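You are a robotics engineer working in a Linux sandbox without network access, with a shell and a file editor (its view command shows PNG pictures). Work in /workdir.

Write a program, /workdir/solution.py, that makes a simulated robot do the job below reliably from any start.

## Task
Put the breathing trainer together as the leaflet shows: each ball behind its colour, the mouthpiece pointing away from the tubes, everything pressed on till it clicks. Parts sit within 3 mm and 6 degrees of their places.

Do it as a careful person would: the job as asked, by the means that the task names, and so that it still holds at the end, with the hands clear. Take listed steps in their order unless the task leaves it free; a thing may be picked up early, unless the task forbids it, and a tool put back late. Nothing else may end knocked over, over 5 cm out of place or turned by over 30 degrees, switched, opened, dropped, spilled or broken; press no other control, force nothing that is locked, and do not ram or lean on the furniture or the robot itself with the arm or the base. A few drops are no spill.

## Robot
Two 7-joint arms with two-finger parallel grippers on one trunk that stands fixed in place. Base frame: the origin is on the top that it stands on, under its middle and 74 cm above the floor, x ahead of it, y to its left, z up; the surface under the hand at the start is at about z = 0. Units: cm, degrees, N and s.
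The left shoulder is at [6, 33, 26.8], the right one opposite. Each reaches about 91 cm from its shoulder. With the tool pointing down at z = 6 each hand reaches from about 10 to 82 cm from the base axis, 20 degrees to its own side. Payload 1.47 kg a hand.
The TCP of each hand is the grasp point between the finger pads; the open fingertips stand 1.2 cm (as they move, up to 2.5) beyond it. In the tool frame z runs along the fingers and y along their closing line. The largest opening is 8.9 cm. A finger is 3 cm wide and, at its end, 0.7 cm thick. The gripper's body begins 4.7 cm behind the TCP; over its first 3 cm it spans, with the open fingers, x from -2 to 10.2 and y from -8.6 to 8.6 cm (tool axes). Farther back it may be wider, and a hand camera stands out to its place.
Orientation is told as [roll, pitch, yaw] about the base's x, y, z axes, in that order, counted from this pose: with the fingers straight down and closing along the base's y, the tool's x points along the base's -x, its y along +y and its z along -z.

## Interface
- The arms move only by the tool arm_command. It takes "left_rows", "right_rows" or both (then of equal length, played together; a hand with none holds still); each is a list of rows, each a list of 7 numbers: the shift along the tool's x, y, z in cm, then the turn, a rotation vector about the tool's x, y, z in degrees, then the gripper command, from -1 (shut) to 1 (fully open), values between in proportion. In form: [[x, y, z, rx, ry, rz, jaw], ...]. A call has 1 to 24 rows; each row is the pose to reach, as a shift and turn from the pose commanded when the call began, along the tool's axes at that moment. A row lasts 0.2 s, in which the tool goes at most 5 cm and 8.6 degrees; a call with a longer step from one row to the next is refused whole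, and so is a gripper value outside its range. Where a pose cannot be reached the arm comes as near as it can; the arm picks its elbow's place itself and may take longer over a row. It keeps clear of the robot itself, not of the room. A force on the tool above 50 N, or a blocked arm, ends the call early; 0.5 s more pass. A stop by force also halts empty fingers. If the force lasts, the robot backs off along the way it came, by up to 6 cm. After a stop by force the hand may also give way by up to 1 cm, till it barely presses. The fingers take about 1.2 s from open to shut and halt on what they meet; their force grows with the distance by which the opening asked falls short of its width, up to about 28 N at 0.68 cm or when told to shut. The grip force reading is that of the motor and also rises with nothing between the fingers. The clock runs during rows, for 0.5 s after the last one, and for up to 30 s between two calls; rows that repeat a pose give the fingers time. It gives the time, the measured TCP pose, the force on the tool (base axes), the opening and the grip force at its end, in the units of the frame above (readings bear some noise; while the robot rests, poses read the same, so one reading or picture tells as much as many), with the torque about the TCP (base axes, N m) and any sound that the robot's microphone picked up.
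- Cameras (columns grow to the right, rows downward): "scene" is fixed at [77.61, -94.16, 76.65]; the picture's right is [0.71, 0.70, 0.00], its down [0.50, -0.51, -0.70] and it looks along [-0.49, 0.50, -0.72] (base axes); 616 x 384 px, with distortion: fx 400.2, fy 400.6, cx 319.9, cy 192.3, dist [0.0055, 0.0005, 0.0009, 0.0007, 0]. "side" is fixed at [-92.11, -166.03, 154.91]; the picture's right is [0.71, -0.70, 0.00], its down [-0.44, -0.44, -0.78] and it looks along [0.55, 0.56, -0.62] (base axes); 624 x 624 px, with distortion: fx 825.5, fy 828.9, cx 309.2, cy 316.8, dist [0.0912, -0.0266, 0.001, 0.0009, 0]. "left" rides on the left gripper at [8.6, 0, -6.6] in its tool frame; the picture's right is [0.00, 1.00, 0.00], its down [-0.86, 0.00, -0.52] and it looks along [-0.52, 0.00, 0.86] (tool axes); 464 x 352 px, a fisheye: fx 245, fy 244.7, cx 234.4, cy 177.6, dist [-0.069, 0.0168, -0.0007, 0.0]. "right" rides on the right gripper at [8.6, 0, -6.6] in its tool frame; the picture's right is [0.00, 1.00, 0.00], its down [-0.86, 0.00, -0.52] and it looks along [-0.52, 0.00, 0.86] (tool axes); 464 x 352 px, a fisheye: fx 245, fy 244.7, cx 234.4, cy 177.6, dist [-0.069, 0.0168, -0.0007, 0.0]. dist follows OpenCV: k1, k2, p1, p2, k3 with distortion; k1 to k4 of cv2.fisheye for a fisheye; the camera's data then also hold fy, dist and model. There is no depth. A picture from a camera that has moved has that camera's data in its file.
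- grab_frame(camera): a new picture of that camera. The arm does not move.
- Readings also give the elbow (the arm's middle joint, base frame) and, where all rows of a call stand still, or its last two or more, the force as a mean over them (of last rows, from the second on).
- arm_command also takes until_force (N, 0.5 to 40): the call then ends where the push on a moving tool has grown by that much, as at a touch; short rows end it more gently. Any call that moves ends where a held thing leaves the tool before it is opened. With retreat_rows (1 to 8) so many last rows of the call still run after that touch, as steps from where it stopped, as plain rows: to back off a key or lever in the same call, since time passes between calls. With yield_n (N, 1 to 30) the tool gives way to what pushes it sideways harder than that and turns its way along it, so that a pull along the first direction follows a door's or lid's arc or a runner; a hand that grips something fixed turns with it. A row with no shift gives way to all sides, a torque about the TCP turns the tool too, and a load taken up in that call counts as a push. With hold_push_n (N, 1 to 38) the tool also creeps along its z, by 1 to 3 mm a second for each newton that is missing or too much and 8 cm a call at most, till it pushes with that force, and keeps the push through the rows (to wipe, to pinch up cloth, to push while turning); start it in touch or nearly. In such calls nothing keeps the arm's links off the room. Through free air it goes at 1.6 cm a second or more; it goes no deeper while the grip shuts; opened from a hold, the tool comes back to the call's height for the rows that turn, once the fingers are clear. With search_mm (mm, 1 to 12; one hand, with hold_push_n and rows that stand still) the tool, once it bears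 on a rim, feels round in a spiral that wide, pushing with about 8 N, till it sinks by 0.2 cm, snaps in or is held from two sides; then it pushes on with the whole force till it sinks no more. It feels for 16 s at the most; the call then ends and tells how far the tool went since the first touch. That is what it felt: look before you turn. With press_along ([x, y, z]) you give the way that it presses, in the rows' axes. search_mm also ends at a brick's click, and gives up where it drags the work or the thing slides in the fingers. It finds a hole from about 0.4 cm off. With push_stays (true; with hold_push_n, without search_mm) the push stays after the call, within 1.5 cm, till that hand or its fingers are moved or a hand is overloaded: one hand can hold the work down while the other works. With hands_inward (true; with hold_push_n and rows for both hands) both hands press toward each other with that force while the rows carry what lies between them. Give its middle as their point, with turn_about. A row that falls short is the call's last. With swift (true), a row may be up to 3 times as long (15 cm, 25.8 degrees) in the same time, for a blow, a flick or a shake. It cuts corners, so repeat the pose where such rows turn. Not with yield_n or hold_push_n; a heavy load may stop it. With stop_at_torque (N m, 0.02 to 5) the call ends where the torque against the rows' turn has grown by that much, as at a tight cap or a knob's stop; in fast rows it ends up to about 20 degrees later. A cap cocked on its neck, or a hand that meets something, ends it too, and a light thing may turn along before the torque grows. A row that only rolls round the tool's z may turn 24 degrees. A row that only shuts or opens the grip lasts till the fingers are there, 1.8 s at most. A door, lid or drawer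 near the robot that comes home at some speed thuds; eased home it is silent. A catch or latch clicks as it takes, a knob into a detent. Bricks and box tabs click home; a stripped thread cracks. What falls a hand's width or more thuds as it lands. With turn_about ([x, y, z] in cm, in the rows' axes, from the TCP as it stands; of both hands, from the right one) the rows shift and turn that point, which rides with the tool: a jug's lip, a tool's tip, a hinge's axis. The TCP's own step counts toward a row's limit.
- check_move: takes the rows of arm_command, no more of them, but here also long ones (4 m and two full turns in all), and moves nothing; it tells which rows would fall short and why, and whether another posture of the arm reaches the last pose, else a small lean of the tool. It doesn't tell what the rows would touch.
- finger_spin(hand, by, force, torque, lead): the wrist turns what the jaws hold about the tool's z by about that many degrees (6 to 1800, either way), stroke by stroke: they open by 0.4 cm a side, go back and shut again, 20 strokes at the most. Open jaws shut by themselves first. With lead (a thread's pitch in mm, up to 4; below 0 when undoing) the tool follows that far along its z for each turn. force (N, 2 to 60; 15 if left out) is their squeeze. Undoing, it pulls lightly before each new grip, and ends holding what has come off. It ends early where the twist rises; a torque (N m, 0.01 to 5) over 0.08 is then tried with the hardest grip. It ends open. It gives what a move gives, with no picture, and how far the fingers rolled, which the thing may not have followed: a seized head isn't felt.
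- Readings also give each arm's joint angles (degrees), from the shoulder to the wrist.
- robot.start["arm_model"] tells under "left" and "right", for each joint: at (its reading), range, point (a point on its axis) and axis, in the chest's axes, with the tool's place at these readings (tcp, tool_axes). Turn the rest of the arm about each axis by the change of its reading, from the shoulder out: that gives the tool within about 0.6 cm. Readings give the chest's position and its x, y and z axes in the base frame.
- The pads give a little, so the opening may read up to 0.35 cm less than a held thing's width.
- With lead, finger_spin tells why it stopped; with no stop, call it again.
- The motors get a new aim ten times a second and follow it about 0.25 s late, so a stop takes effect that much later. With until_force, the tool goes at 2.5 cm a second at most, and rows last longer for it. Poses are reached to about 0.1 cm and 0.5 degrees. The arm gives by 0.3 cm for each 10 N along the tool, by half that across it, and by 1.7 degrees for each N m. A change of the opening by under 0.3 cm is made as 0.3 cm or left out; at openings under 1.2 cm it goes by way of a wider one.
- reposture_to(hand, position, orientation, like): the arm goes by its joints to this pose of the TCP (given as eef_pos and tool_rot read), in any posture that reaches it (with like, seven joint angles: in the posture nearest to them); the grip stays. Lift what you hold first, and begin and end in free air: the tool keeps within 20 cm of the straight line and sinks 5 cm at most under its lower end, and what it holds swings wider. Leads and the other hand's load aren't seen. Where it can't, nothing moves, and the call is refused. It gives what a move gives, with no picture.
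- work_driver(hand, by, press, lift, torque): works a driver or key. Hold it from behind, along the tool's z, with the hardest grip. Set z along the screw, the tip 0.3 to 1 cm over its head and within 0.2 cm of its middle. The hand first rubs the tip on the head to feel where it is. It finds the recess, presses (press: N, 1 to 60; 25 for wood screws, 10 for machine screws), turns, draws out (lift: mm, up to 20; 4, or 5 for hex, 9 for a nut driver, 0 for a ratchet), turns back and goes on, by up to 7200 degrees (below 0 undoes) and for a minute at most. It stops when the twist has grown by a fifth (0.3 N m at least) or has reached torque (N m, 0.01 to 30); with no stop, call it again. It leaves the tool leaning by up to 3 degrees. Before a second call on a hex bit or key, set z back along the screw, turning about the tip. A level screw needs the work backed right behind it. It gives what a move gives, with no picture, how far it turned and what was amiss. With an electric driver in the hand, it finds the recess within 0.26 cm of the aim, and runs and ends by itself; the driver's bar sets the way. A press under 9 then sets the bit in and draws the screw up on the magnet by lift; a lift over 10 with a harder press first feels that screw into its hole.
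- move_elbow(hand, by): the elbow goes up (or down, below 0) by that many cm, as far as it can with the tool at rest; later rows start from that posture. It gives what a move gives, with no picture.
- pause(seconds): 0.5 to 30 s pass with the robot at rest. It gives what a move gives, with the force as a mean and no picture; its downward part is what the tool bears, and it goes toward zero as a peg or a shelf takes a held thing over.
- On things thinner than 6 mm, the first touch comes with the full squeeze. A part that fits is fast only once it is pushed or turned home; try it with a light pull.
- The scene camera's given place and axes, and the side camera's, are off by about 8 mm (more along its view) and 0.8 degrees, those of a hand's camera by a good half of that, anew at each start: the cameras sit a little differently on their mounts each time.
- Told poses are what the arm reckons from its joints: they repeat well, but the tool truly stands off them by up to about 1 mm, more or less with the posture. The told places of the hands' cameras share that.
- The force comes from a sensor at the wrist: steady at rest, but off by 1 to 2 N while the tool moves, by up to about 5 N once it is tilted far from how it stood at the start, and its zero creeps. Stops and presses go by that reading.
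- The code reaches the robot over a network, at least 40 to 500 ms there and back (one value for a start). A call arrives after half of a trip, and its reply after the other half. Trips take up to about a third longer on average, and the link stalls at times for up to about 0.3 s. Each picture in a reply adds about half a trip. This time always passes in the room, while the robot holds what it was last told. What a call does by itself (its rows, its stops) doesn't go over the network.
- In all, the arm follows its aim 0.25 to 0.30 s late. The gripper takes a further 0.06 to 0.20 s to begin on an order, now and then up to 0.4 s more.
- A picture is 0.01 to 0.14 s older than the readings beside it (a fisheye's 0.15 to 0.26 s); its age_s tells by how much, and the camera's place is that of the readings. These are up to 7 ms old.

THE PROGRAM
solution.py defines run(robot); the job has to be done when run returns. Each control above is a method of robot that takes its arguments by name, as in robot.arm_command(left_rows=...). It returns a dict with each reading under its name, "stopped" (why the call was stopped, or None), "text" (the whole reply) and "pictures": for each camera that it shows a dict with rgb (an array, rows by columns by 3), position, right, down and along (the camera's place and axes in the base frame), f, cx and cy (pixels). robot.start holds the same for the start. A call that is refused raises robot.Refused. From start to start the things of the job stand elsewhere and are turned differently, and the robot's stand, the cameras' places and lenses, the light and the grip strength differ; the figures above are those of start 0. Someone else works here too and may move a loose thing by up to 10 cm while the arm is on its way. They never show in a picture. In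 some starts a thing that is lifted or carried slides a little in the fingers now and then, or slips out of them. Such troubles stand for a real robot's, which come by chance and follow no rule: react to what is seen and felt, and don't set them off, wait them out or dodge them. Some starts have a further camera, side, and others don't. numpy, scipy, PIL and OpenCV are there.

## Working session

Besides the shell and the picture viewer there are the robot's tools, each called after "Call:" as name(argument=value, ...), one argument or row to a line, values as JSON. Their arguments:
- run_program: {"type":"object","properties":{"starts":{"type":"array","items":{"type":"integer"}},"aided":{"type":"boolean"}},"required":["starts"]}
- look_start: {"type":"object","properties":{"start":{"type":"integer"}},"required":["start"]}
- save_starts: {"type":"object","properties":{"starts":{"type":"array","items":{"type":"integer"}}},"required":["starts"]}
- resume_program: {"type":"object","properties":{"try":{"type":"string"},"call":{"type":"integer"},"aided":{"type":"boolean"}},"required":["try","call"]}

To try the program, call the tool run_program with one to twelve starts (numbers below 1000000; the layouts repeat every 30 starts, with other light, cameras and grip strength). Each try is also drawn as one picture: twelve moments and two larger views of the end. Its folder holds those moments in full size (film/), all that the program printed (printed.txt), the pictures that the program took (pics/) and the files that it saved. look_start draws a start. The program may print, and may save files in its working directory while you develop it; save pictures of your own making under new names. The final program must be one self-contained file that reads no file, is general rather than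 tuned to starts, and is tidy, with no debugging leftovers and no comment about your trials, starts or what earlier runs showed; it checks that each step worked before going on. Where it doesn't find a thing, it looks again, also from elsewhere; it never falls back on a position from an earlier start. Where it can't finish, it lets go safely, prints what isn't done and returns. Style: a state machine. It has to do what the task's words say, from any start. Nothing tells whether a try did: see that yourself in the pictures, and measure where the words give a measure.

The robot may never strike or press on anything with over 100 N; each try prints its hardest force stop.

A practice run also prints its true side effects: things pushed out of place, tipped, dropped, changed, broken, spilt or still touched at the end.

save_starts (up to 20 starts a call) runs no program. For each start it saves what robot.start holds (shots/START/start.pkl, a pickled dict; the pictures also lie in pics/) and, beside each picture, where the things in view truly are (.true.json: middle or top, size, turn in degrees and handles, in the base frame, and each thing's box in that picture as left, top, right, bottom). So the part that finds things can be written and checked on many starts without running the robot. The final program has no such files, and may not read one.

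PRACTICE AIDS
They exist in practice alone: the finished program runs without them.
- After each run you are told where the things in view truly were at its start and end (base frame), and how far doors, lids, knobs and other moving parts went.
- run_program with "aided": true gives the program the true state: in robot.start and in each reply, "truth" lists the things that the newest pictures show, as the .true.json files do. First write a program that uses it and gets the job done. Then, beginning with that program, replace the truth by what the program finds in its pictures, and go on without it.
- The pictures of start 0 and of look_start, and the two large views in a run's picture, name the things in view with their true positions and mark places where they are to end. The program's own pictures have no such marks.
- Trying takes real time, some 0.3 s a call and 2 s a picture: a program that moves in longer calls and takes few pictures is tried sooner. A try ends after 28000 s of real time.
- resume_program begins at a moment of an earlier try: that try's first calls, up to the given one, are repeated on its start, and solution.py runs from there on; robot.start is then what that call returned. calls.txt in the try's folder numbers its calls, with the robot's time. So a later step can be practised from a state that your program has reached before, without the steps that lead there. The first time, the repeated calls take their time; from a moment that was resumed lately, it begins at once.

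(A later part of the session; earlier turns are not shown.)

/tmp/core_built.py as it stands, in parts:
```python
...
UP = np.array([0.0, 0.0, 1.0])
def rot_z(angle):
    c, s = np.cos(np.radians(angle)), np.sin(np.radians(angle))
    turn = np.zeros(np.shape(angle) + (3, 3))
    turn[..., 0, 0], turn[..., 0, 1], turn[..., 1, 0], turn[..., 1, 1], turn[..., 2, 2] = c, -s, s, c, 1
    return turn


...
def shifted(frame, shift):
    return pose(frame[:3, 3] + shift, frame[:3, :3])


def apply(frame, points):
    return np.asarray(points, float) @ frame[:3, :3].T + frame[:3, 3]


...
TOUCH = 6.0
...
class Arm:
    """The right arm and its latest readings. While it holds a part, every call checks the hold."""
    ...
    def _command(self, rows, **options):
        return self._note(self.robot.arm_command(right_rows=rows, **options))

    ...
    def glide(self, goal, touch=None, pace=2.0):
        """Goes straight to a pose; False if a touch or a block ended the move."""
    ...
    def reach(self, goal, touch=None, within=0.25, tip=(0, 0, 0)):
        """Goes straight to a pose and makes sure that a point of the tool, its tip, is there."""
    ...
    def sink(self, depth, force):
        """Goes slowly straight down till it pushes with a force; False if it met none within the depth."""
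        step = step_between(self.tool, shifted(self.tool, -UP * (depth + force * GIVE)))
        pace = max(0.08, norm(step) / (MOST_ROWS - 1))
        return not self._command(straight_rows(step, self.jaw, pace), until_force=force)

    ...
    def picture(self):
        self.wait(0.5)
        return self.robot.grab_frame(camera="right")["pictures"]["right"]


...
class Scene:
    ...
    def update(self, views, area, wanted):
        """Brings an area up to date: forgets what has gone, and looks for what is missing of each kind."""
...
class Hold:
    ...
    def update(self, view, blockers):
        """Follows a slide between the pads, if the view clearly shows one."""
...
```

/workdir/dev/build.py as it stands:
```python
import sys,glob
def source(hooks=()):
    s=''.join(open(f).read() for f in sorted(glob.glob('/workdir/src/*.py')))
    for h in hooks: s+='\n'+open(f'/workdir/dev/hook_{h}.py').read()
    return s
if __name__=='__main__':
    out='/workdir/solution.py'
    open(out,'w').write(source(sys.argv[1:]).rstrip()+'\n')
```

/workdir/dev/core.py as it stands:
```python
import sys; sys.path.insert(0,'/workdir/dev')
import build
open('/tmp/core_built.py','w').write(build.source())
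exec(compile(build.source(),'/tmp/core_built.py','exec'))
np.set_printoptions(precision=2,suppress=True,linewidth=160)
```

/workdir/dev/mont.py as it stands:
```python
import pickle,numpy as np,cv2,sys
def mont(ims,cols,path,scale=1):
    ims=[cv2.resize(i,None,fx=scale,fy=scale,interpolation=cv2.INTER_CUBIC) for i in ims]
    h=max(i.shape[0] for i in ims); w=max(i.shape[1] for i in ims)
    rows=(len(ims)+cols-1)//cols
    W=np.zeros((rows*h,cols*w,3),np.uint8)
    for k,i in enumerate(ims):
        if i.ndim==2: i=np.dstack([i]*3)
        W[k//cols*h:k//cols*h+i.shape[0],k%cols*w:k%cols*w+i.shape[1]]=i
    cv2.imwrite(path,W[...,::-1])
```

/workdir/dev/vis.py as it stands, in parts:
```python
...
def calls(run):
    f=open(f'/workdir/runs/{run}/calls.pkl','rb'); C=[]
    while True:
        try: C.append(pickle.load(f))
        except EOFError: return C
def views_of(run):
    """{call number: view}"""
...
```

View /tmp/m.png

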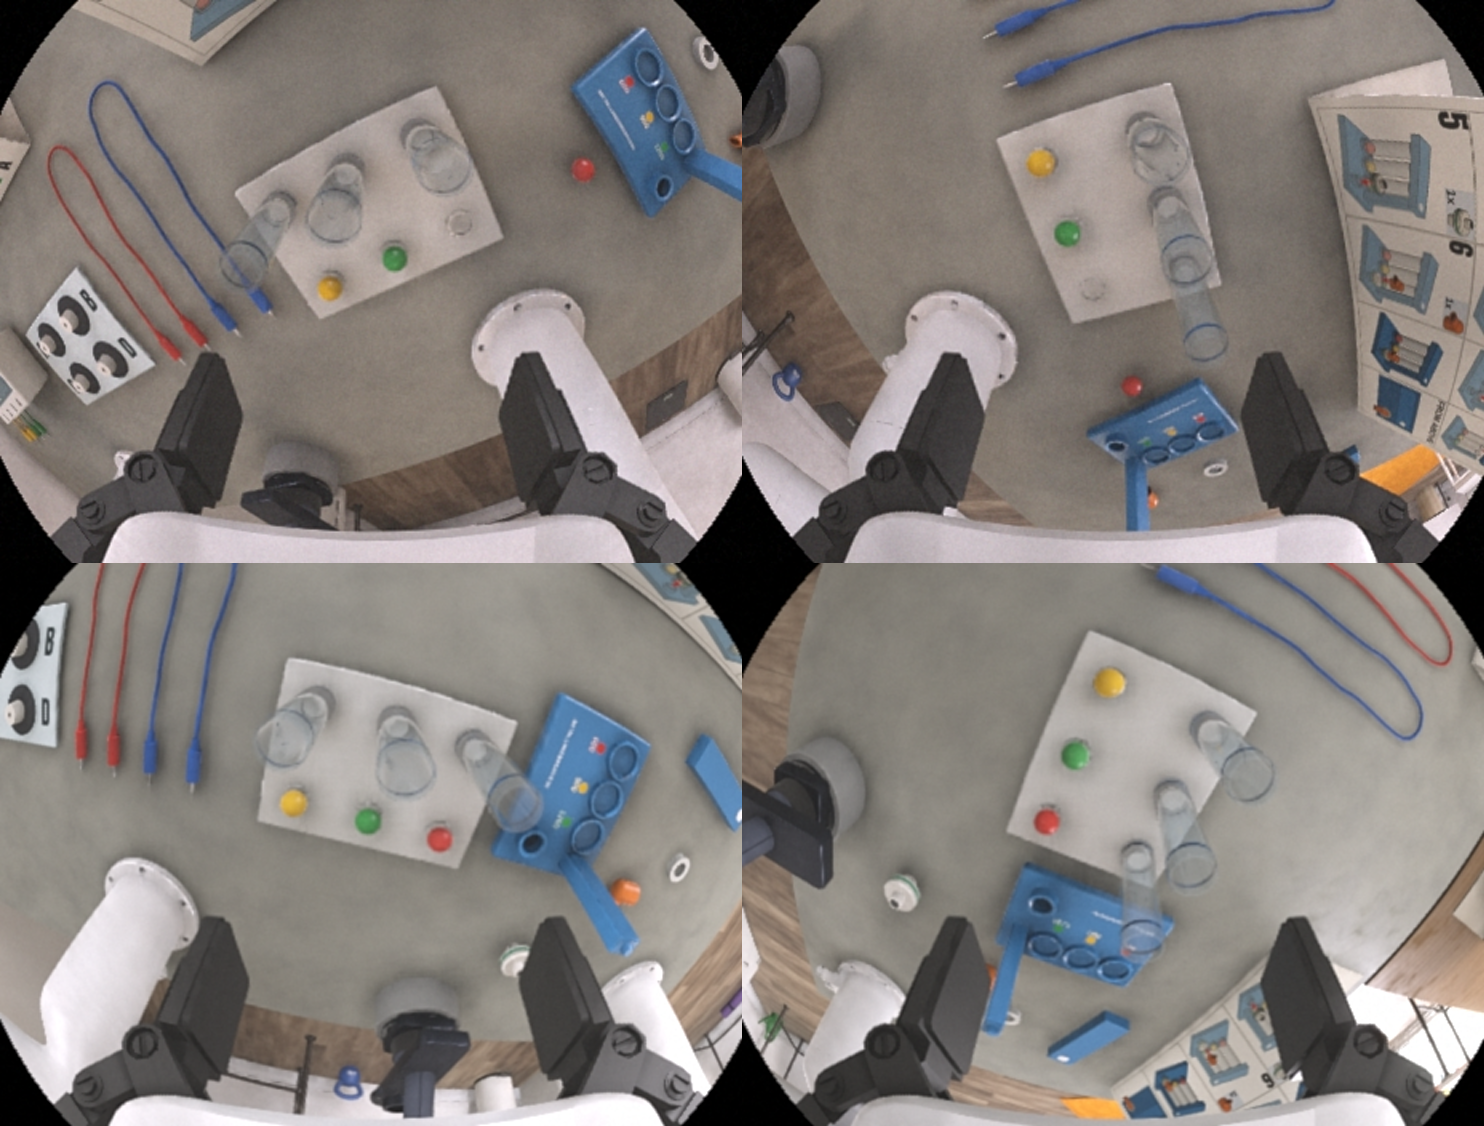

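```bash
cd /workdir && awk '/^PICK/{n++} n==1' runs/018_start32/log.txt | cut -c1-220 | head -50; echo; awk '/^PICK/{n++} n==2' runs/018_start31/log.txt | cut -c1-220 | grep -v "sink True \[0\.\|sink True \[1.[0-9]* 6" | head -40
```

```text
PICK call 42 t None cpu 15
   track tube True 0.83/36 err [0.06 -0.00 0.00] tilt 0.0/0
   track tube True 0.86/58 0.85/94 0.85/94 err [0.07 -0.01 0.00] tilt 0.0/0
   closed 2.71 28.3 [-0.1, 0.0, 0.3]
   hold0 0.91/66 0.94 bias [-0.00 -0.02 -0.08 0.70 -0.03 -0.00] err [0.08 0.16 0.03] tilt 0.1/1
CARRY call 55 t 95.9 cpu 15
   hold same 0.94 err [0.02 0.21 -0.03] tilt 0.1/1 n 57
ALIGN call 58 t 99.6 cpu 15
   hold same 0.94 err [0.12 0.18 0.03] tilt 0.3/1 n 60
   track base True 0.99/174 0.99/174 err [0.17 0.01 -0.05] dyaw -0.5
   hold same 0.94 err [0.04 0.19 -0.00] tilt 0.1/1 n 63
   track base True 0.98/203 0.99/377 0.99/377 err [0.17 -0.01 -0.05] dyaw -0.6
PRESS_ON call 63 t None cpu 15
   sink True [1.82 6.00] short [0.06 -0.07 0.66] F [0.1, -0.2, -0.1]  [] n 65
   sink True [0.76 21.00] short [0.07 -0.01 0.63] F [-0.1, -0.2, -0.1]  [] n 66
   sink True [1.83 6.00] short [-0.20 -0.18 0.63] F [0.1, 0.1, 0.3]  [] n 69
   sink True [1.89 6.00] short [0.27 0.26 0.66] F [0.1, -0.2, 0.5]  [] n 72
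   sink True [1.86 6.00] short [0.16 -0.18 0.68] F [0.2, -0.3, 0.7]  [] n 75
   sink True [1.86 6.00] short [-0.08 0.19 0.64] F [0.2, -0.6, 0.2]  [] n 78
   sink True [1.85 6.00] short [-0.48 -0.39 0.66] F [0.1, -0.1, 0.3]  [] n 81
   sink True [1.86 6.00] short [0.43 0.40 0.65] F [0.0, 0.0, 0.3]  [] n 85
   sink True [1.92 6.00] short [-0.09 -0.47 0.67] F [0.2, -0.4, -0.2]  [] n 88
   sink True [1.86 6.00] short [0.09 0.54 0.66] F [0.2, -0.2, 0.1]  [] n 91
   sink True [1.85 6.00] short [-0.44 0.05 0.65] F [0.1, -0.4, 0.4]  [] n 96
   sink True [1.89 6.00] short [0.47 -0.01 0.67] F [0.2, -0.5, 0.1]  [] n 99
   !! Trouble the tube did not find its seat | call 100 tool [12.10 -6.90 13.55] gap 2.71 None [0.2, -0.3, -0.5]
RECOVER call 100 t 165.2 cpu 15
CHOOSE call 101 t 167.3 cpu 15
CARRY call 101 t 167.3 cpu 15
   hold same 0.92 err [0.15 0.12 -0.04] tilt 0.3/1 n 103
ALIGN call 104 t 172.5 cpu 15
   hold same 0.94 err [-0.02 0.09 0.07] tilt 0.2/1 n 106
   track base True 0.99/133 0.99/133 err [0.12 0.05 -0.05] dyaw -0.5
   hold same 0.92 err [-0.02 0.08 0.01] tilt 0.1/1 n 109
   track base True 0.93/135 0.93/268 0.95/268 err [0.12 0.03 -0.05] dyaw -0.5
PRESS_ON call 109 t None cpu 16
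   sink True [1.86 6.00] short [-0.08 0.02 0.50] F [-0.1, -0.2, 0.1]  [] n 111
   sink True [0.60 21.00] short [-0.06 -0.00 -0.05] F [1.4, -0.9, 1.1] CLICK ['heard: snap'] n 112
CHOOSE call 114 t 191.9 cpu 16
   plan ('tube', True, 'lean 0>0 cost 0.1', '[25.75 16.74 0.65]', '[15.36 -6.04 1.65]')

PICK call 69 t 117.5 cpu 18
   track tube True 0.63/35 err [0.10 0.12 0.00] tilt 0.0/0
   track tube True 0.85/52 0.78/86 0.75/87 err [0.11 0.14 0.00] tilt 0.0/0
   closed 2.72 27.9 [0.0, 0.2, 0.7]
   hold0 0.98/56 0.95 bias [-0.21 -0.01 -0.01 -0.35 0.13 0.00] err [0.28 -0.08 -0.07] tilt 0.2/0
CARRY call 82 t 141.0 cpu 18
   hold same 0.98 err [0.27 -0.08 -0.04] tilt 0.1/0 n 84
ALIGN call 85 t 144.6 cpu 18
   hold same 0.98 err [0.21 -0.19 -0.01] tilt 0.1/0 n 87
   track base True 1.00/160 1.00/160 err [0.17 0.00 -0.05] dyaw 0.4
   hold (1, 0.51) 0.98/44 saw [0.10 0.00 -0.04 0.00 -1.81 -0.01] SLID [0.10 0.00 -0.04 0.00 -1.81 -0.01] gap 2.68 err [0.02 -0.12 0.11] tilt 1.8/1 n 90
   track base True 0.96/147 0.99/307 0.99/307 err [0.16 -0.02 -0.05] dyaw 0.3
PRESS_ON call 90 t None cpu 19
   !! Trouble the tube did not find its seat | call 127 tool [16.72 -48.50 13.40] gap 2.68 None [-0.5, 0.0, 0.1]
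RECOVER call 127 t 215.2 cpu 19
CHOOSE call 128 t 217.3 cpu 19
CARRY call 128 t 217.3 cpu 19
   hold (1, 0.52) 0.99/58 saw [0.20 0.00 -0.14 0.00 -1.49 -0.01] SLID [0.20 0.00 -0.14 0.00 -1.49 -0.01] gap 2.68 err [0.27 -0.10 -0.02] tilt 1.8/2 n 130
ALIGN call 131 t 219.7 cpu 19
   hold same 0.98 err [0.30 -0.12 -0.07] tilt 0.3/0 n 133
   track base True 1.00/158 1.00/158 err [0.20 -0.04 -0.05] dyaw 0.3
   hold same 0.98 err [0.26 -0.12 0.03] tilt 0.4/0 n 136
   track base True 1.00/157 0.99/315 0.99/315 err [0.17 -0.03 -0.05] dyaw 0.3
PRESS_ON call 136 t None cpu 19
CHOOSE call 141 t 239.7 cpu 19
   plan ('tube', True, 'lean 0>0 cost 0.7', '[39.71 -23.92 0.65]', '[18.98 -51.21 1.65]')
```

```bash
cd /workdir && awk '/^PICK/{n++} n==9' runs/018_start57/log.txt | cut -c1-260 | head -56; grep -B12 -m1 "no clear way" runs/018_start32/log.txt | cut -c1-220
```

```text
PICK call 273 t 429.9 cpu 31
   track mouthpiece True 0.75/48 err [0.08 -0.15 -0.05] dyaw 0.1 tilt 0.0/0
   track mouthpiece True 0.80/77 0.76/125 0.77/125 err [0.15 -0.18 -0.05] dyaw -0.1 tilt 0.0/0
   closed 2.48 27.9 [0.0, 0.1, -0.3]
   hold0 0.67/68 0.42 bias [0.09 -0.05 -0.14 -0.13 -0.18 -0.14] err [-0.12 -0.06 0.08] dyaw 0.9 tilt 0.1/0
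CARRY call 287 t 452.6 cpu 31
   hold (1, 0.12) 0.65/68 saw [-0.01 -0.00 0.10 -0.00 1.46 0.00]  gap 2.48 err [-0.15 -0.03 0.01] dyaw 0.9 tilt 0.1/0 n 289
ALIGN call 290 t 455.9 cpu 31
   hold same 0.42 err [-0.04 -0.15 0.11] dyaw 6.0 tilt 0.0/1 n 292
   track base True 0.99/115 1.00/115 err [0.15 -0.04 -0.05] dyaw 0.3
   hold (19, 0.25) 0.45/68 saw [0.03 0.00 -0.07 0.00 -0.59 -0.00]  gap 2.48 err [-0.04 -0.14 0.02] dyaw 5.5 tilt 0.0/1 n 295
   track base True 0.99/114 0.99/229 0.99/229 err [0.15 -0.05 -0.05] dyaw 0.2
PRESS_ON call 295 t None cpu 32
   sink True [2.16 6.00] short [0.03 -0.05 0.92] F [-0.1, 0.3, 0.3]  [] n 297
   sink True [1.02 16.00] short [-0.03 -0.13 0.41] F [-2.1, -1.2, 1.1]  [] n 298
   feel 17 short [0.65 0.33 0.51] went ['[0.67, 0.45, 0.14]'] []  t 487.9 n 299
   sink True [0.61 24.00] short [0.64 0.31 -0.01] F [-3.1, 1.7, 3.9]  [] n 300
   hold (19, 0.23) 0.13/73 saw [0.18 0.00 -0.02 0.00 -1.52 -0.00]  gap 2.44 err [-0.09 -0.22 0.20] tilt 0.7/23 n 302
   track base True 0.84/108 0.86/109 err [0.13 -0.08 -0.05] dyaw -0.2
   !! Trouble the mouthpiece did not go home | call 302 tool [25.18 -57.96 7.39] gap 2.44 None None
RECOVER call 302 t None cpu 32
CHOOSE call 303 t 496.2 cpu 32
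CARRY call 303 t 496.2 cpu 32
   hold (19, 0.14) 0.19/72 saw [-0.01 0.00 -0.18 0.00 -1.05 -0.00]  gap 2.44 err [-0.11 -0.28 0.21] tilt 0.6/26 n 305
ALIGN call 306 t 498.7 cpu 32
   hold (19, 0.23) 0.17/72 saw [-0.06 0.00 -0.17 0.00 -0.28 -0.00]  gap 2.44 err [-0.12 -0.23 0.11] tilt 0.3/26 n 308
   track base True 0.99/115 0.99/115 err [0.07 -0.07 -0.05] dyaw -0.2
   hold (19, 0.18) 0.21/72 saw [-0.02 0.00 -0.24 0.00 -1.15 -0.00]  gap 2.44 err [-0.08 -0.24 0.15] tilt 0.2/26 n 311
   track base True 0.84/115 0.94/229 0.94/229 err [0.05 -0.07 -0.05] dyaw -0.2
PRESS_ON call 311 t None cpu 33
   sink True [2.24 6.00] short [-0.05 -0.00 0.36] F [0.2, -0.1, 0.4]  [] n 313
   sink True [0.46 16.00] short [-0.03 -0.02 -0.11] F [-0.4, 0.9, 1.7]  [] n 314
   feel 17 short [0.31 0.96 -0.13] went ['[0.36, 1.01, -0.02]'] []  t 531.6 n 315
   sink True [0.10 24.00] short [0.32 0.95 -0.09] F [-2.2, -0.3, 5.0]  [] n 316
   hold same 0.41 err [-0.12 -0.32 0.18] tilt 0.5/26 n 318
   track base True 0.90/112 0.90/112 err [0.07 -0.07 -0.05] dyaw -0.2
CHECK call 321 t 540.4 cpu 34
   track base True 1.00/158 1.00/158 err [0.07 -0.10 -0.05] dyaw 0.3
   misfit mouthpiece 0.30/48 [-0.06 -0.12 -0.19 -0.75 0.02 -0.14] err [0.41 0.25 -0.33] tilt 0.8/26
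   track base True 0.97/153 0.96/153 err [0.07 -0.10 -0.05] dyaw 0.2
   misfit mouthpiece 0.15/50 [0.01 -0.05 -0.14 0.09 -0.15 -3.03] err [0.42 0.29 -0.30] tilt 0.2/26
CHOOSE call 327 t None cpu 34
FIND call 327 t None cpu 34
   spot mouthpiece 2 views [0.95 0.95 0.28 0.20 0.15]  []
   spot mouthpiece 6 views [0.96 0.96 0.96 0.91 0.41]  []
   spot mouthpiece 1 views [0.94 0.94 0.55 0.30 0.28]  []
   spot mouthpiece 1 views [0.28 0.05 0.00 0.00 0.00]  []
   spot mouthpiece 1 views [0.00 0.00 0.00 0.00 0.00]  []
   spot mouthpiece 1 views [0.13 0.12 0.11 0.09 0.09]  []
   !! Trouble there is no clear way for the arm | call 367 tool [17.96 -37.85 30.39] gap 3.52 None [0.3, 0.0, -0.1]
RECOVER call 367 t 595.4 cpu 38
CHOOSE call 367 t 595.4 cpu 38
FIND call 367 t 595.4 cpu 38
   spot mouthpiece 2 views [0.95 0.95 0.19 0.18 0.10]  []
   spot mouthpiece 6 views [0.97 0.96 0.95 0.90 0.35]  []
   spot mouthpiece 1 views [0.94 0.94 0.80 0.46 0.38]  []
CHOOSE call 292 t 496.3 cpu 29
FIND call 292 t 496.3 cpu 29
   spot filter 2 views [0.98 0.98 0.55 0.53 0.15]  ['err [0.05 0.00 0.02] tilt 0.0/0']
CHOOSE call 298 t None cpu 30
   plan ('filter', True, 'lean 22>22 cost 3.1', '[2.25 -15.90 0.00]', '[22.28 -10.29 1.55]')
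PICK call 298 t None cpu 31
   track filter True 0.56/97 err [0.03 0.05 0.02] tilt 0.0/0
   track filter True 0.76/154 0.67/252 0.72/252 err [0.02 0.06 0.02] tilt 0.0/0
   closed 3.75 27.2 [0.4, -1.3, -0.4]
   hold0 0.31/140 0.06 bias [0.00 0.00 0.00 0.00 0.00 0.00] err [0.02 0.11 0.00] tilt 0.1/0
CARRY call 311 t 524.5 cpu 32
   hold same 0.06 err [-0.03 0.10 0.06] tilt 0.1/0 n 313
   !! Trouble there is no clear way for the arm | call 313 tool [1.84 -15.43 19.22] gap 3.75 None None
```

```bash
cd /workdir/dev && cat hook_search.py; cat > t2.py <<'E'
from vis import *
C=calls('018_start32')
for n in range(62,70):
    r=C[n][2]; print(n,C[n][0],r.get('right_eef_pos'),r.get('right_ft_force'),r.get('right_torque'))
print(C[65][2]['text'])
print([k for k in C[65][2]])
E
python3 t2.py; grep -h -A1 "hold same" ../runs/01[68]*/log.txt | grep -E "hold same.*dyaw" | awk '{print $9}' | sort -n | uniq -c | tr '\n' ';'
```

```text
def run(robot):
    ims=[]
    for lean,head in((60,100),(60,40)):
        turn=tool_turn(head+180,lean)
        r=robot.reposture_to(hand='right',position=[25.,-5.,50.],orientation=Rotation.from_matrix(turn@READING_TO_TOOL).as_euler('xyz',degrees=True).tolist())
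        robot.pause(seconds=.5); r=robot.grab_frame(camera='right'); ims.append(r['pictures']['right']['rgb'][::-1,::-1]); print([(t['name'],t.get('centre'),t.get('size')) for t in r['truth'] if t.get('centre',[0,0])[1]>25])
    ims.append(robot.grab_frame(camera='left')['pictures']['left']['rgb'])
    cv2.imwrite('look.png',np.hstack(ims)[...,::-1])
62 pause [11.7, -6.83, 14.39] [-0.1, -0.3, 0.0] [0.05, -0.01, 0.0]
63 grab_frame None None None
64 arm_command [11.61, -6.88, 13.7] [0.1, -0.1, -0.1] [0.01, 0.0, 0.01]
65 arm_command [11.64, -6.87, 13.14] [0.1, -0.2, -0.1] [0.02, 0.01, 0.0]
66 arm_command [11.67, -6.82, 13.11] [-0.1, -0.2, -0.1] [0.03, -0.03, 0.0]
67 arm_command [11.61, -6.88, 13.59] [0.0, -0.2, -0.3] [0.04, -0.01, 0.0]
68 arm_command [11.48, -7.01, 13.71] [0.1, 0.0, -0.4] [0.0, 0.02, 0.0]
69 arm_command [11.51, -7.01, 13.11] [0.1, 0.1, 0.3] [0.04, 0.01, 0.0]
t: 112.0
left_eef_pos: [-32.88, 47.01, 45.98]
left_tool_rot: [0.0, 0.0, -20.0]
left_ft_force: [0.1, -0.1, 0.2]
left_torque: [-0.01, 0.01, -0.01]
left_finger_gap: 8.88
left_finger_force: 0.0
left_joint angles: [-154.4, -7.1, -5.1, 86.1, -0.6, 101.0, 0.4]
left_elbow: [4.4, 33.29, 56.5]
right_eef_pos: [11.64, -6.87, 13.14]
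right_tool_rot: [0.2, 0.4, -138.4]
right_ft_force: [0.1, -0.2, -0.1]
right_torque: [0.02, 0.01, 0.0]
right_finger_gap: 2.71
right_finger_force: 27.8
right_joint angles: [74.8, -34.3, 3.5, 164.4, 2.1, 49.6, 34.8]
right_elbow: [2.5, -44.69, 53.99]
right joints allow a turn about the tool's z of: [190.0, -260.0]
chest position: [-0.0, 0.0, 26.8]
chest axes: [[1.0, 0.0, 0.0], [0.0, 1.0, 0.0], [0.0, 0.0, 1.0]]
stopped in row 11 (right hand): the force on the tool changed by as much as was asked; the commanded pose now lies on the row's line, as far along as the tool got
['stopped', 'text', 't', 'left_eef_pos', 'left_tool_rot', 'left_ft_force', 'left_torque', 'left_finger_gap', 'left_finger_force', 'left_joint angles', 'left_elbow', 'right_eef_pos', 'right_tool_rot', 'right_ft_force', 'right_torque', 'right_finger_gap', 'right_finger_force', 'right_joint angles', 'right_elbow', "right joints allow a turn about the tool's z of", 'chest position', 'chest axes', 'stopped in row 11 (right hand)', 'truth']
      1 -0.8;      2 -0.5;      3 -0.4;      3 -0.3;      4 -0.2;      3 -0.1;      1 -0.0;      1 0.0;      4 0.1;      2 0.2;      3 0.3;      1 0.4;      3 0.6;      1 6.0;
```

```bash
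cd /workdir/dev && cat > hook_search.py <<'E'
def run(robot):
    arm=Arm(robot) if 'right_eef_pos' in robot.start else None
    if arm is None:
        r=robot.pause(seconds=.5); robot.start.update(r); arm=Arm(robot)
    arm.jaw=-1.0
    home=arm.tool.copy()
    LEVER=LEV; still=[[0,0,0,0,0,0,-1]]
    def wrench():
        r=robot.pause(seconds=1.0); return np.array(r['right_ft_force']),np.array(r['right_torque'])
    for dx,dy in GRID:
        arm.reach(shifted(home,(dx,dy,-DOWN)),TOUCH,within=.06)
        F0,T0=wrench()
        arm.sink(1.6,3); z=arm.tool[2,3]; p=apply(arm.tool,inv(home)[:3,:3]@(-UP*LEVER))-home[:3,3]
        arm.glide(shifted(arm.tool,-UP*.33))
        F,T=wrench(); F-=F0; T-=T0
        T=T*100-np.cross(-UP*LEVER,F)
        print('%.2f %.2f | %.2f %.2f z %.2f %.2f'%(dx,dy,*p[:2],z,arm.tool[2,3]),'F',F.round(1),'cop',np.round([-T[1]/F[2],T[0]/F[2]],2),'click' if arm.clicked else '')
        arm.glide(shifted(arm.tool,UP*(home[2,3]-DOWN-arm.tool[2,3])))
LEV=10.85; DOWN=.75
GRID=[(x,y) for x in (-.45,-.3,-.15,0,.15,.3,.45) for y in (-.3,-.15,0,.15,.3)]
E
cd .. && python3 dev/build.py search
```

```text
(no output)
```

Call:
resume_program(
  try="018_start32",
  call=62,
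  aided=true,
)

```text
start 32: the program ran to its end; ended at 446 s after 262 calls; force stops 0; side effects: breath tube3 is still touched; picture: runs/019_start32/film.png
truly, at the start (base frame, cm): trainer base middle [16.8, -8.2, 6.9], turned 12.0 degrees; red ball middle [21.9, 7.5, 1.7], turned -149.0 degrees; yellow ball middle [15.7, 17.8, 1.7], turned -149.0 degrees; green ball middle [18.8, 12.6, 1.7], turned -149.0 degrees; clear tube middle [22.6, 21.9, 6.4], turned -149.0 degrees; clear tube middle [25.7, 16.7, 6.4], turned -149.0 degrees; clear tube middle [28.8, 11.6, 6.4], turned -149.0 degrees; trainer cover middle [28.4, -25.0, 0.9], turned 89.0 degrees; air filter middle [2.2, -15.9, 1.9], turned 179.0 degrees; mouthpiece middle [16.4, -20.8, 1.2], turned 8.0 degrees; leaflet middle [49.9, -15.1, 13.3], turned -91.0 degrees; blue lead middle [33.5, 34.7, 0.2]; filter holder middle [22.0, -19.0, 0.5], turned -90.0 degrees; red lead middle [33.4, 43.7, 0.2]; peg drainer middle [22.3, 14.7, 1.0], turned -59.0 degrees; blue plug middle [18.7, 32.4, 0.6], turned -90.0 degrees
truly, at the end (base frame, cm): trainer base middle [16.8, -8.2, 6.9], turned 12.0 degrees; red ball middle [21.9, 7.5, 1.7], turned -149.0 degrees; yellow ball middle [15.7, 17.8, 1.7], turned -149.0 degrees; green ball middle [18.8, 12.6, 1.7], turned -149.0 degrees; clear tube middle [22.6, 21.9, 6.4], turned -149.0 degrees; clear tube middle [25.7, 16.7, 6.4], turned -149.0 degrees; clear tube middle [12.2, -6.6, 8.3], turned 147.0 degrees; trainer cover middle [28.4, -25.0, 0.9], turned 89.0 degrees; air filter middle [2.2, -15.9, 1.9], turned 179.0 degrees; mouthpiece middle [16.4, -20.8, 1.2], turned 8.0 degrees; filter holder middle [22.0, -19.0,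 0.5], turned -90.0 degrees; peg drainer middle [22.2, 14.7, 1.0], turned -59.0 degrees; leaflet middle [49.9, -15.1, 13.3], turned -91.0 degrees; blue plug middle [18.7, 32.4, 0.6], turned -90.0 degrees
 13.15 F [-0.7 -2.2  7.1] cop [1.07 1.39] 
-0.30 -0.30 | -0.30 -0.23 z 13.13 13.12 F [ 0.3 -1.7  6.8] cop [-1.36 -0.38] 
-0.30 -0.15 | -0.26 -0.21 z 13.15 13.11 F [ 1.2 -2.3  7.5] cop [-0.4  -0.27] 
solution.py:1826: RuntimeWarning: divide by zero encountered in scalar divide
  print('%.2f %.2f | %.2f %.2f z %.2f %.2f'%(dx,dy,*p[:2],z,arm.tool[2,3]),'F',F.round(1),'cop',np.round([-T[1]/F[2],T[0]/F[2]],2),'click' if arm.clicked else '')
-0.30 0.00 | -0.22 -0.00 z 13.03 12.68 F [ 0.9 -0.1  0. ] cop [-inf  inf] 
-0.30 0.15 | -0.28 0.15 z 13.15 13.15 F [-0.3 -2.3  7.3] cop [0.17 1.36] 
-0.30 0.30 | -0.27 0.40 z 13.14 13.14 F [-0.9 -2.1  7.5] cop [1.3  0.64] 
-0.15 -0.30 | -0.15 -0.28 z 13.15 13.12 F [-0.7 -1.7  7.1] cop [ 0.93 -0.64] 
-0.15 -0.15 | -0.18 -0.13 z 12.97 12.69 F [0.1 0.1 0.3] cop [ -3.62 -10.28] 
-0.15 0.00 | -0.16 0.04 z 13.16 13.14 F [-0.7 -2.5  7.4] cop [1.03 1.91] 
-0.15 0.15 | -0.22 0.16 z 13.15 13.15 F [-0.7 -2.4  7.3] cop [1.18 1.24] 
-0.15 0.30 | -0.19 0.34 z 13.16 13.16 F [-1.3 -1.2  6.8] cop [0.46 0.74] 
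0.00 -0.30 | 0.06 -0.39 z 13.14 13.15 F [ 1.2 -2.9  7.1] cop [1.41 1.9 ] 
0.00 -0.15 | 0.08 -0.19 z 13.16 13.17 F [-0.9 -2.4  7.3] cop [1.47 1.38] 
0.00 0.00 | 0.03 -0.10 z 13.15 13.16 F [-0.5 -1.6  6.9] cop [0.93 0.78] 
0.00 0.15 | 0.06 0.13 z 13.16 13.15 F [-0.8 -2.2  7.3] cop [1.33 0.67] 
0.00 0.30 | -0.08 0.29 z 13.15 13.16 F [-0.8 -2.1  7.1] cop [1.22 0.67] 
0.15 -0.30 | 0.13 -0.32 z 13.16 13.16 F [-0.7 -2.3  7.6] cop [0.47 0.65] 
0.15 -0.15 | 0.26 -0.15 z 13.14 13.17 F [-0.6 -2.1  7.5] cop [0.6  0.24] 
0.15 0.00 | 0.09 -0.12 z 13.15 13.15 F [-0.9 -2.5  7.6] cop [1.28 0.67] 
0.15 0.15 | 0.13 0.08 z 13.16 13.17 F [-1.1 -2.2  7.4] cop [2.29 0.79] 
0.15 0.30 | 0.17 0.23 z 13.14 13.16 F [-0.5 -1.6  7.2] cop [0.89 0.61] 
0.30 -0.30 | 0.32 -0.29 z 13.17 13.15 F [-0.7 -2.   7.1] cop [0.79 0.24] 
0.30 -0.15 | 0.33 -0.22 z 13.16 13.17 F [-0.9 -2.   6.7] cop [1.91 0.85] 
0.30 0.00 | 0.29 0.07 z 13.17 13.15 F [-1.  -2.2  7.5] cop [1.45 0.78] 
0.30 0.15 | 0.27 0.06 z 13.16 13.18 F [-0.8 -2.1  7.1] cop [1.08 0.53] 
0.30 0.30 | 0.35 0.31 z 13.15 13.15 F [-0.6 -1.6  6.9] cop [0.8 0.2] 
0.45 -0.30 | 0.48 -0.22 z 13.17 13.16 F [-0.5 -2.   7.2] cop [0.75 1.62] 
0.45 -0.15 | 0.43 -0.20 z 13.14 13.18 F [-0.7 -2.5  7.5] cop [0.88 1.75] 
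0.45 0.00 | 0.43 -0.05 z 13.16 13.16 F [-0.5 -2.3  7.2] cop [0.61 1.38] 
0.45 0.15 | 0.45 0.08 z 13.16 13.17 F [-0.6 -2.4  7.7] cop [0.72 0.78] 
0.45 0.30 | 0.48 0.28 z 13.15 13.11 F [ 0.6 -0.8  6.2] cop [-0.08  1.08]
```

```bash
cd /workdir/dev && cat > hook_search.py <<'E'
def run(robot):
    arm=Arm(robot); arm.jaw=-1.0
    home=arm.tool.copy()
    T=robot.grab_frame(camera='right')['truth']
    names={'mouthpiece':(0,-1.05,1.55),'air filter':(0,0,1.92),'trainer cover':(0,0,.9),'clear tube':(0,0,5.75)}
    t=min((t for t in T if t['name'] in names),key=lambda t:norm(home[:3,3]-t['centre']))
    org=np.array(t['centre'])-rot_z(t['yaw'])@names[t['name']]; tip=apply(inv(home),org); print(t['name'],org,t['yaw'],t['tilt'],[(t['name'],t['centre'],t['yaw']) for t in T if t['name'] in('trainer base','air filter')])
    def wrench():
        r=robot.pause(seconds=1.0); return np.array(r['right_ft_force']),np.array(r['right_torque'])
    out=[]
    for dx,dy in GRID:
        arm.reach(shifted(home,(dx,dy,-DOWN)),TOUCH,within=.08,tip=tip)
        F0,T0=wrench()
        arm.sink(1.25,3); p=apply(arm.tool,tip)-org
        arm.glide(shifted(arm.tool,-UP*.33))
        F,T=wrench(); F-=F0; T-=T0
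        T=T*100-np.cross(arm.tool[:3,:3]@tip,F)
        out.append('%.2f %.2f z%.2f F%.0f c%.1f %.1f%s'%(*p,F[2],-T[1]/max(F[2],1),T[0]/max(F[2],1),' click' if arm.clicked else ''))
        arm.glide(shifted(arm.tool,UP*(home[2,3]-DOWN-arm.tool[2,3])))
    print(' | '.join(out))
    T=robot.grab_frame(camera='right')['truth']; print([(t['name'],t['centre'],t['yaw'],t['tilt']) for t in T if t['name'] in('trainer base','air filter','mouthpiece','trainer cover')])
DOWN=.85
GRID=[(x,y) for x in (-.3,-.15,0,.15,.3) for y in (-.3,-.15,0,.15,.3)]
E
cd .. && python3 dev/build.py search; grep -n "PRESS_ON" runs/018_start49/log.txt runs/018_start32/log.txt runs/018_start57/log.txt | cut -c1-70
```

```text
runs/018_start49/log.txt:46:PRESS_ON call 87 t None cpu 18
runs/018_start49/log.txt:67:PRESS_ON call 126 t None cpu 21
runs/018_start49/log.txt:84:PRESS_ON call 154 t None cpu 25
runs/018_start49/log.txt:168:PRESS_ON call 282 t None cpu 32
runs/018_start49/log.txt:190:PRESS_ON call 335 t None cpu 37
runs/018_start49/log.txt:222:PRESS_ON call 391 t None cpu 40
runs/018_start32/log.txt:33:PRESS_ON call 63 t None cpu 15
runs/018_start32/log.txt:56:PRESS_ON call 109 t None cpu 16
runs/018_start32/log.txt:73:PRESS_ON call 135 t None cpu 19
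runs/018_start32/log.txt:90:PRESS_ON call 161 t None cpu 22
runs/018_start32/log.txt:170:PRESS_ON call 286 t None cpu 29
runs/018_start57/log.txt:33:PRESS_ON call 63 t None cpu 15
runs/018_start57/log.txt:50:PRESS_ON call 89 t None cpu 18
runs/018_start57/log.txt:67:PRESS_ON call 115 t None cpu 21
runs/018_start57/log.txt:144:PRESS_ON call 235 t None cpu 28
runs/018_start57/log.txt:165:PRESS_ON call 268 t None cpu 31
runs/018_start57/log.txt:182:PRESS_ON call 295 t None cpu 32
runs/018_start57/log.txt:199:PRESS_ON call 311 t None cpu 33
```

Call:
resume_program(
  try="018_start57",
  call=294,
  aided=true,
)

```text
start 57: the program ran to its end; ended at 688 s after 171 calls; force stops 0; side effects: breath mouth is still touched; picture: runs/020_start57/film.png
truly, at the start (base frame, cm): trainer base middle [19.9, -54.1, 6.9], turned -11.0 degrees; red ball middle [24.3, -38.4, 1.7], turned -157.0 degrees; yellow ball middle [19.6, -27.4, 1.7], turned -157.0 degrees; green ball middle [21.9, -32.9, 1.7], turned -157.0 degrees; clear tube middle [27.0, -24.3, 6.4], turned -157.0 degrees; clear tube middle [29.3, -29.8, 6.4], turned -157.0 degrees; clear tube middle [31.6, -35.3, 6.4], turned -157.0 degrees; trainer cover middle [36.6, -58.6, 0.9], turned 76.0 degrees; air filter middle [4.9, -61.1, 1.9], turned -143.0 degrees; mouthpiece middle [20.6, -78.4, 1.6], turned -86.0 degrees; lead chart middle [54.1, 11.0, 8.9], turned -90.0 degrees; red lead middle [33.4, -6.3, 0.2]; blue lead middle [33.5, -15.3, 0.2]; pad board middle [25.5, 11.0, 1.4], turned -90.0 degrees; filter holder middle [22.0, -69.0, 0.5], turned -90.0 degrees; red plug middle [18.7, -4.0, 0.6], turned -90.0 degrees
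truly, at the end (base frame, cm): trainer base middle [20.4, -54.3, 6.9], turned -9.0 degrees; red ball middle [16.0, -51.1, 2.7], turned 111.0 degrees; yellow ball middle [19.8, -51.7, 2.7], turned -124.0 degrees; green ball middle [23.5, -52.3, 2.7], turned -131.0 degrees; clear tube middle [23.5, -52.3, 7.4], turned 179.0 degrees; clear tube middle [19.7, -51.7, 7.4], turned 133.0 degrees; clear tube middle [16.0, -51.1, 7.4], turned -10.0 degrees; trainer cover middle [20.8, -51.9, 13.4], turned -9.0 degrees; air filter middle [24.7, -58.0, 3.5], turned -122.0 degrees; mouthpiece middle [24.3, -59.0, 7.2], turned -22.0 degrees; filter holder middle [22.0, -69.0, 0.5], turned -90.0 degrees; peg drainer middle [25.6, -31.4, 1.0], turned -67.0 degrees; leaflet middle [53.8, -56.1, 13.3], turned -89.0 degrees; blue plug middle [18.7, -17.6, 0.6], turned -90.0 degrees; blue lead middle [33.5, -15.3, 0.2]
mouthpiece [ 24.30699029 -58.39588001   6.65      ] -17.0 1 [('trainer base', [20.2, -54.3, 6.9], -12.0), ('air filter', [24.3, -58.2, 3.5], -124.0)]
-0.35 -0.31 z-1.25 F7 c0.1 0.6 | -0.32 -0.15 z-1.24 F7 c0.5 0.6 | -0.24 0.02 z-1.32 F5 c1.2 1.0 | -0.26 0.08 z-1.35 F7 c1.0 0.3 | -0.25 0.22 z-1.33 F4 c-0.6 0.6 | -0.11 -0.27 z-1.27 F7 c-0.9 -0.3 | -0.19 -0.09 z-1.30 F7 c-0.0 1.0 | -0.20 0.07 z-1.34 F7 c0.1 0.5 | -0.18 0.06 z-1.35 F4 c1.3 -1.1 | -0.15 0.20 z-1.33 F3 c-1.0 0.0 | 0.04 -0.31 z-1.27 F7 c-0.9 0.7 | -0.04 -0.14 z-1.34 F8 c-1.4 0.8 | -0.05 -0.04 z-1.38 F8 c-0.2 0.5 | -0.07 0.18 z-1.36 F6 c-1.1 1.6 | -0.04 0.27 z-1.36 F4 c-1.1 -0.9 | 0.15 -0.30 z-1.29 F8 c0.2 2.0 | 0.16 -0.13 z-1.28 F8 c-1.0 0.8 | 0.22 -0.01 z-1.29 F8 c-1.5 -0.3 | 0.10 0.16 z-1.45 F8 c0.4 0.7 | 0.07 0.23 z-1.41 F5 c0.5 0.8 | 0.27 -0.27 z-1.34 F7 c-1.1 0.8 | 0.29 -0.18 z-1.34 F7 c-0.5 0.7 | 0.23 0.03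 z-1.40 F8 c-0.3 2.0 | 0.22 0.20 z-1.39 F7 c-0.8 -0.8 | 0.33 0.23 z-1.34 F6 c0.0 -1.3
[('trainer base', [20.4, -54.3, 6.9], -9.0, 0), ('trainer cover', [20.8, -51.9, 13.4], -9.0, 0), ('air filter', [24.7, -58.0, 3.5], -122.0, 0), ('mouthpiece', [24.3, -59.0, 7.2], -22.0, 2)]
```

```bash
cd /workdir/dev && cat > hook_search.py <<'E'
def run(robot):
    arm=Arm(robot); arm.jaw=-1.0
    home=arm.tool.copy()
    def truth():
        T=robot.grab_frame(camera='right')['truth']; return T,' '.join('%s %s %d/%d'%(t['name'][:3],np.array(t['centre'])[:3 if t['name'][0]=='m' else 2],t['yaw'],t['tilt']) for t in T if t['name'] in('air filter','mouthpiece'))
    T,s=truth()
    names={'mouthpiece':(0,-1.05,1.55),'air filter':(0,0,1.92),'trainer cover':(0,0,.9),'clear tube':(0,0,5.75)}
    t=min((t for t in T if t['name'] in names),key=lambda t:norm(home[:3,3]-t['centre']))
    org=np.array(t['centre'])-rot_z(t['yaw'])@names[t['name']]; tip=apply(inv(home),org); print(s,'tool',home[:3,2].round(2),home[:3,1].round(2),tip.round(2))
    def wrench():
        r=robot.pause(seconds=.5); return np.array(r['right_ft_force']),np.array(r['right_torque'])
    for dx,dy,most in GRID:
        arm.reach(shifted(home,(dx,dy,-DOWN)),TOUCH,within=.06,tip=tip)
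        F0,T0=wrench()
        arm.sink(1.25,2)
        for k in range(12):
            arm._command([[*(-UP*.15@arm.tool[:3,:3]),0,0,0,-1]]*2)
            F,T=wrench(); F-=F0; T-=T0; T=T*100-np.cross(arm.tool[:3,:3]@tip,F); p=apply(arm.tool,tip)-org*(1,1,0)-(0,0,4.4)
            print(p.round(2),F.round(1),'c%.1f %.1f'%(-T[1]/max(F[2],1),T[0]/max(F[2],1)),arm.clicked*'click',truth()[1] if k%2 or F[2]>most else '')
            if F[2]>most or arm.clicked: break
        arm.glide(shifted(arm.tool,UP*(home[2,3]-DOWN-arm.tool[2,3])))
DOWN=.85
GRID=[(0,.2,9),(0,0,18)]
E
cd .. && python3 dev/build.py search
```

```text
(no output)
```

Call:
resume_program(
  try="018_start57",
  call=294,
  aided=true,
)

```text
start 57: the program ran to its end; ended at 517 s after 57 calls; force stops 0; side effects: breath mouth is still touched; picture: runs/021_start57/film.png
truly, at the start (base frame, cm): trainer base middle [19.9, -54.1, 6.9], turned -11.0 degrees; red ball middle [24.3, -38.4, 1.7], turned -157.0 degrees; yellow ball middle [19.6, -27.4, 1.7], turned -157.0 degrees; green ball middle [21.9, -32.9, 1.7], turned -157.0 degrees; clear tube middle [27.0, -24.3, 6.4], turned -157.0 degrees; clear tube middle [29.3, -29.8, 6.4], turned -157.0 degrees; clear tube middle [31.6, -35.3, 6.4], turned -157.0 degrees; trainer cover middle [36.6, -58.6, 0.9], turned 76.0 degrees; air filter middle [4.9, -61.1, 1.9], turned -143.0 degrees; mouthpiece middle [20.6, -78.4, 1.6], turned -86.0 degrees; lead chart middle [54.1, 11.0, 8.9], turned -90.0 degrees; red lead middle [33.4, -6.3, 0.2]; blue lead middle [33.5, -15.3, 0.2]; pad board middle [25.5, 11.0, 1.4], turned -90.0 degrees; filter holder middle [22.0, -69.0, 0.5], turned -90.0 degrees; red plug middle [18.7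, -4.0, 0.6], turned -90.0 degrees
truly, at the end (base frame, cm): trainer base middle [20.3, -54.2, 7.1], turned -12.0 degrees; red ball middle [16.0, -50.9, 2.7], turned 96.0 degrees; yellow ball middle [19.7, -51.7, 2.8], turned -123.0 degrees; green ball middle [23.4, -52.5, 2.9], turned -128.0 degrees; clear tube middle [23.4, -52.4, 7.6], turned 176.0 degrees; clear tube middle [19.7, -51.6, 7.5], turned 130.0 degrees; clear tube middle [16.0, -50.8, 7.5], turned -13.0 degrees; trainer cover middle [20.7, -51.6, 13.6], turned -12.0 degrees; air filter middle [24.4, -58.3, 4.0], turned -125.0 degrees; mouthpiece middle [24.0, -59.2, 6.5], turned -18.0 degrees; filter holder middle [22.0, -69.0, 0.5], turned -90.0 degrees; peg drainer middle [25.6, -31.4, 1.0], turned -67.0 degrees; leaflet middle [53.8, -56.1, 13.3], turned -89.0 degrees; blue plug middle [18.7, -17.6, 0.6], turned -90.0 degrees; blue lead middle [33.5, -15.3, 0.2]
air [ 24.3 -58.2] -124/0 mou [ 24.  -59.4   8.2] -17/1 tool [ 0.01  0.   -1.  ] [-0.98  0.2  -0.01] [0.21 0.1  3.  ]
[-0.02  0.16  0.87] [ 0.2 -0.1  1.7] c-5.0 3.3  
[-0.01  0.17  0.76] [-0.2  0.6  3.5] c-2.3 1.4  air [ 24.4 -58.2] -124/0 mou [ 24.  -59.2   6.8] -17/0
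[-0.01  0.16  0.68] [-1.   1.3  5. ] c-0.5 1.0  
[-0.03  0.17  0.54] [-0.9  1.7  6.1] c-1.4 0.8  air [ 24.4 -58.2] -124/0 mou [ 24.  -59.2   6.6] -17/0
[-0.03  0.16  0.49] [-1.3  2.4  7.7] c-1.1 0.4  
[-0.04  0.16  0.45] [-2.   3.2  9.8] c-0.7 0.3  air [ 24.4 -58.2] -124/0 mou [ 24.1 -59.2   6.4] -17/0
[-0.02  0.08  0.85] [-0.1  0.5  1.4] c-0.4 -2.3  
[-0.02  0.06  0.76] [-0.5  1.   3.2] c-0.4 -0.1  air [ 24.4 -58.2] -124/0 mou [ 24.  -59.3   6.7] -17/6
[-0.04  0.08  0.7 ] [-0.8  1.6  3.8] c-0.3 -0.8  
[-0.05  0.08  0.55] [-1.1  2.2  5.5] c-0.9 -0.5  air [ 24.4 -58.2] -124/0 mou [ 24.  -59.3   6.4] -17/6
[-0.02  0.07  0.5 ] [-1.9  3.2  8.2] c-0.3 -0.4  
[-0.02  0.06  0.46] [-2.3  3.7  9.9] c-0.3 -0.1  air [ 24.4 -58.2] -124/0 mou [ 24.  -59.3   6.3] -17/6
[0.   0.05 0.37] [-2.8  4.9 12.8] c-0.6 -0.3  
[0.01 0.04 0.34] [-2.4  4.   9.7] c0.0 -0.6  air [ 24.4 -58.2] -125/0 mou [ 24.1 -59.3   6. ] -17/6
[0.03 0.03 0.07] [-3.   5.1 12.8] c-0.2 -0.9  
[ 0.02  0.05 -0.01] [-3.   5.7 13.9] c-0.3 -0.7  air [ 24.4 -58.3] -125/0 mou [ 24.1 -59.3   6. ] -18/2
[ 0.04  0.04 -0.05] [-4.1  6.7 17.6] c-0.2 -0.4  
[ 0.06  0.01 -0.06] [-3.4  7.  20. ] c-0.3 -0.3  air [ 24.4 -58.3] -125/0 mou [ 24.1 -59.3   6. ] -18/0
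```

```bash
cd /workdir/dev && cat > t2.py <<'E'
from vis import *
import glob,collections
for run in sorted(glob.glob('/workdir/runs/01[368]_*')):
    run=run.split('/')[-1]
    try: C=calls(run)
    except Exception: continue
    print(run,[(n,c[0][:5],re.findall('heard: (.*)',c[2]['text'])[0][:12]) for n,c in enumerate(C[1:],1) if not isinstance(c[2],str) and 'heard' in c[2].get('text','') and c[0]!='arm_command'])
C=calls('018_start57')
for n in range(296,303):
    r=C[n][2]; print(n,C[n][0],r.get('right_eef_pos'),r.get('right_ft_force'),r.get('right_torque'),r.get('stopped'),re.findall('heard.*',r['text']))
V=views_of('018_start57')
mont([V[n].picture['rgb'][120:352,100:370] for n in V if 280<n<312],4,'/tmp/m.png',1.4); print([n for n in V if 280<n<312])
E
python3 t2.py
```

```text
013_start31 []
013_start32 []
013_start34 []
013_start46 []
013_start49 []
013_start57 []
016_start31 []
016_start32 []
016_start34 []
016_start46 []
016_start49 []
016_start57 [(77, 'repos', 'thud, thud, ')]
018_start31 []
018_start32 []
018_start37 []
018_start49 []
018_start56 []
018_start57 []
296 arm_command [24.45, -58.25, 8.98] [0.3, 0.0, 0.2] [0.0, 0.04, 0.01] None []
297 arm_command [24.47, -58.28, 8.34] [-0.1, 0.3, 0.3] [-0.02, 0.01, 0.01] stopped in row 9 (right hand): the force on the tool changed by as much as was asked; the commanded pose now lies on the row's line, as far along as the tool got []
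298 arm_command [24.42, -58.34, 7.83] [-2.1, -1.2, 1.1] [-0.07, 0.08, 0.02] stopped in row 16 (right hand): the force on the tool changed by as much as was asked; the commanded pose now lies on the row's line, as far along as the tool got []
299 arm_command [25.11, -57.91, 7.93] [-5.3, 4.9, 9.9] [0.06, 0.2, -0.01] None []
300 arm_command [25.11, -57.94, 7.41] [-3.1, 1.7, 3.9] [0.12, 0.15, 0.02] stopped in row 20 (right hand): the force on the tool changed by as much as was asked; the commanded pose now lies on the row's line, as far along as the tool got []
301 pause [25.18, -57.96, 7.39] [-2.8, 1.6, 3.6] [0.04, 0.13, 0.03] None []
302 grab_frame None None None None []
[281, 286, 289, 292, 295, 302, 305, 308, 311]
```

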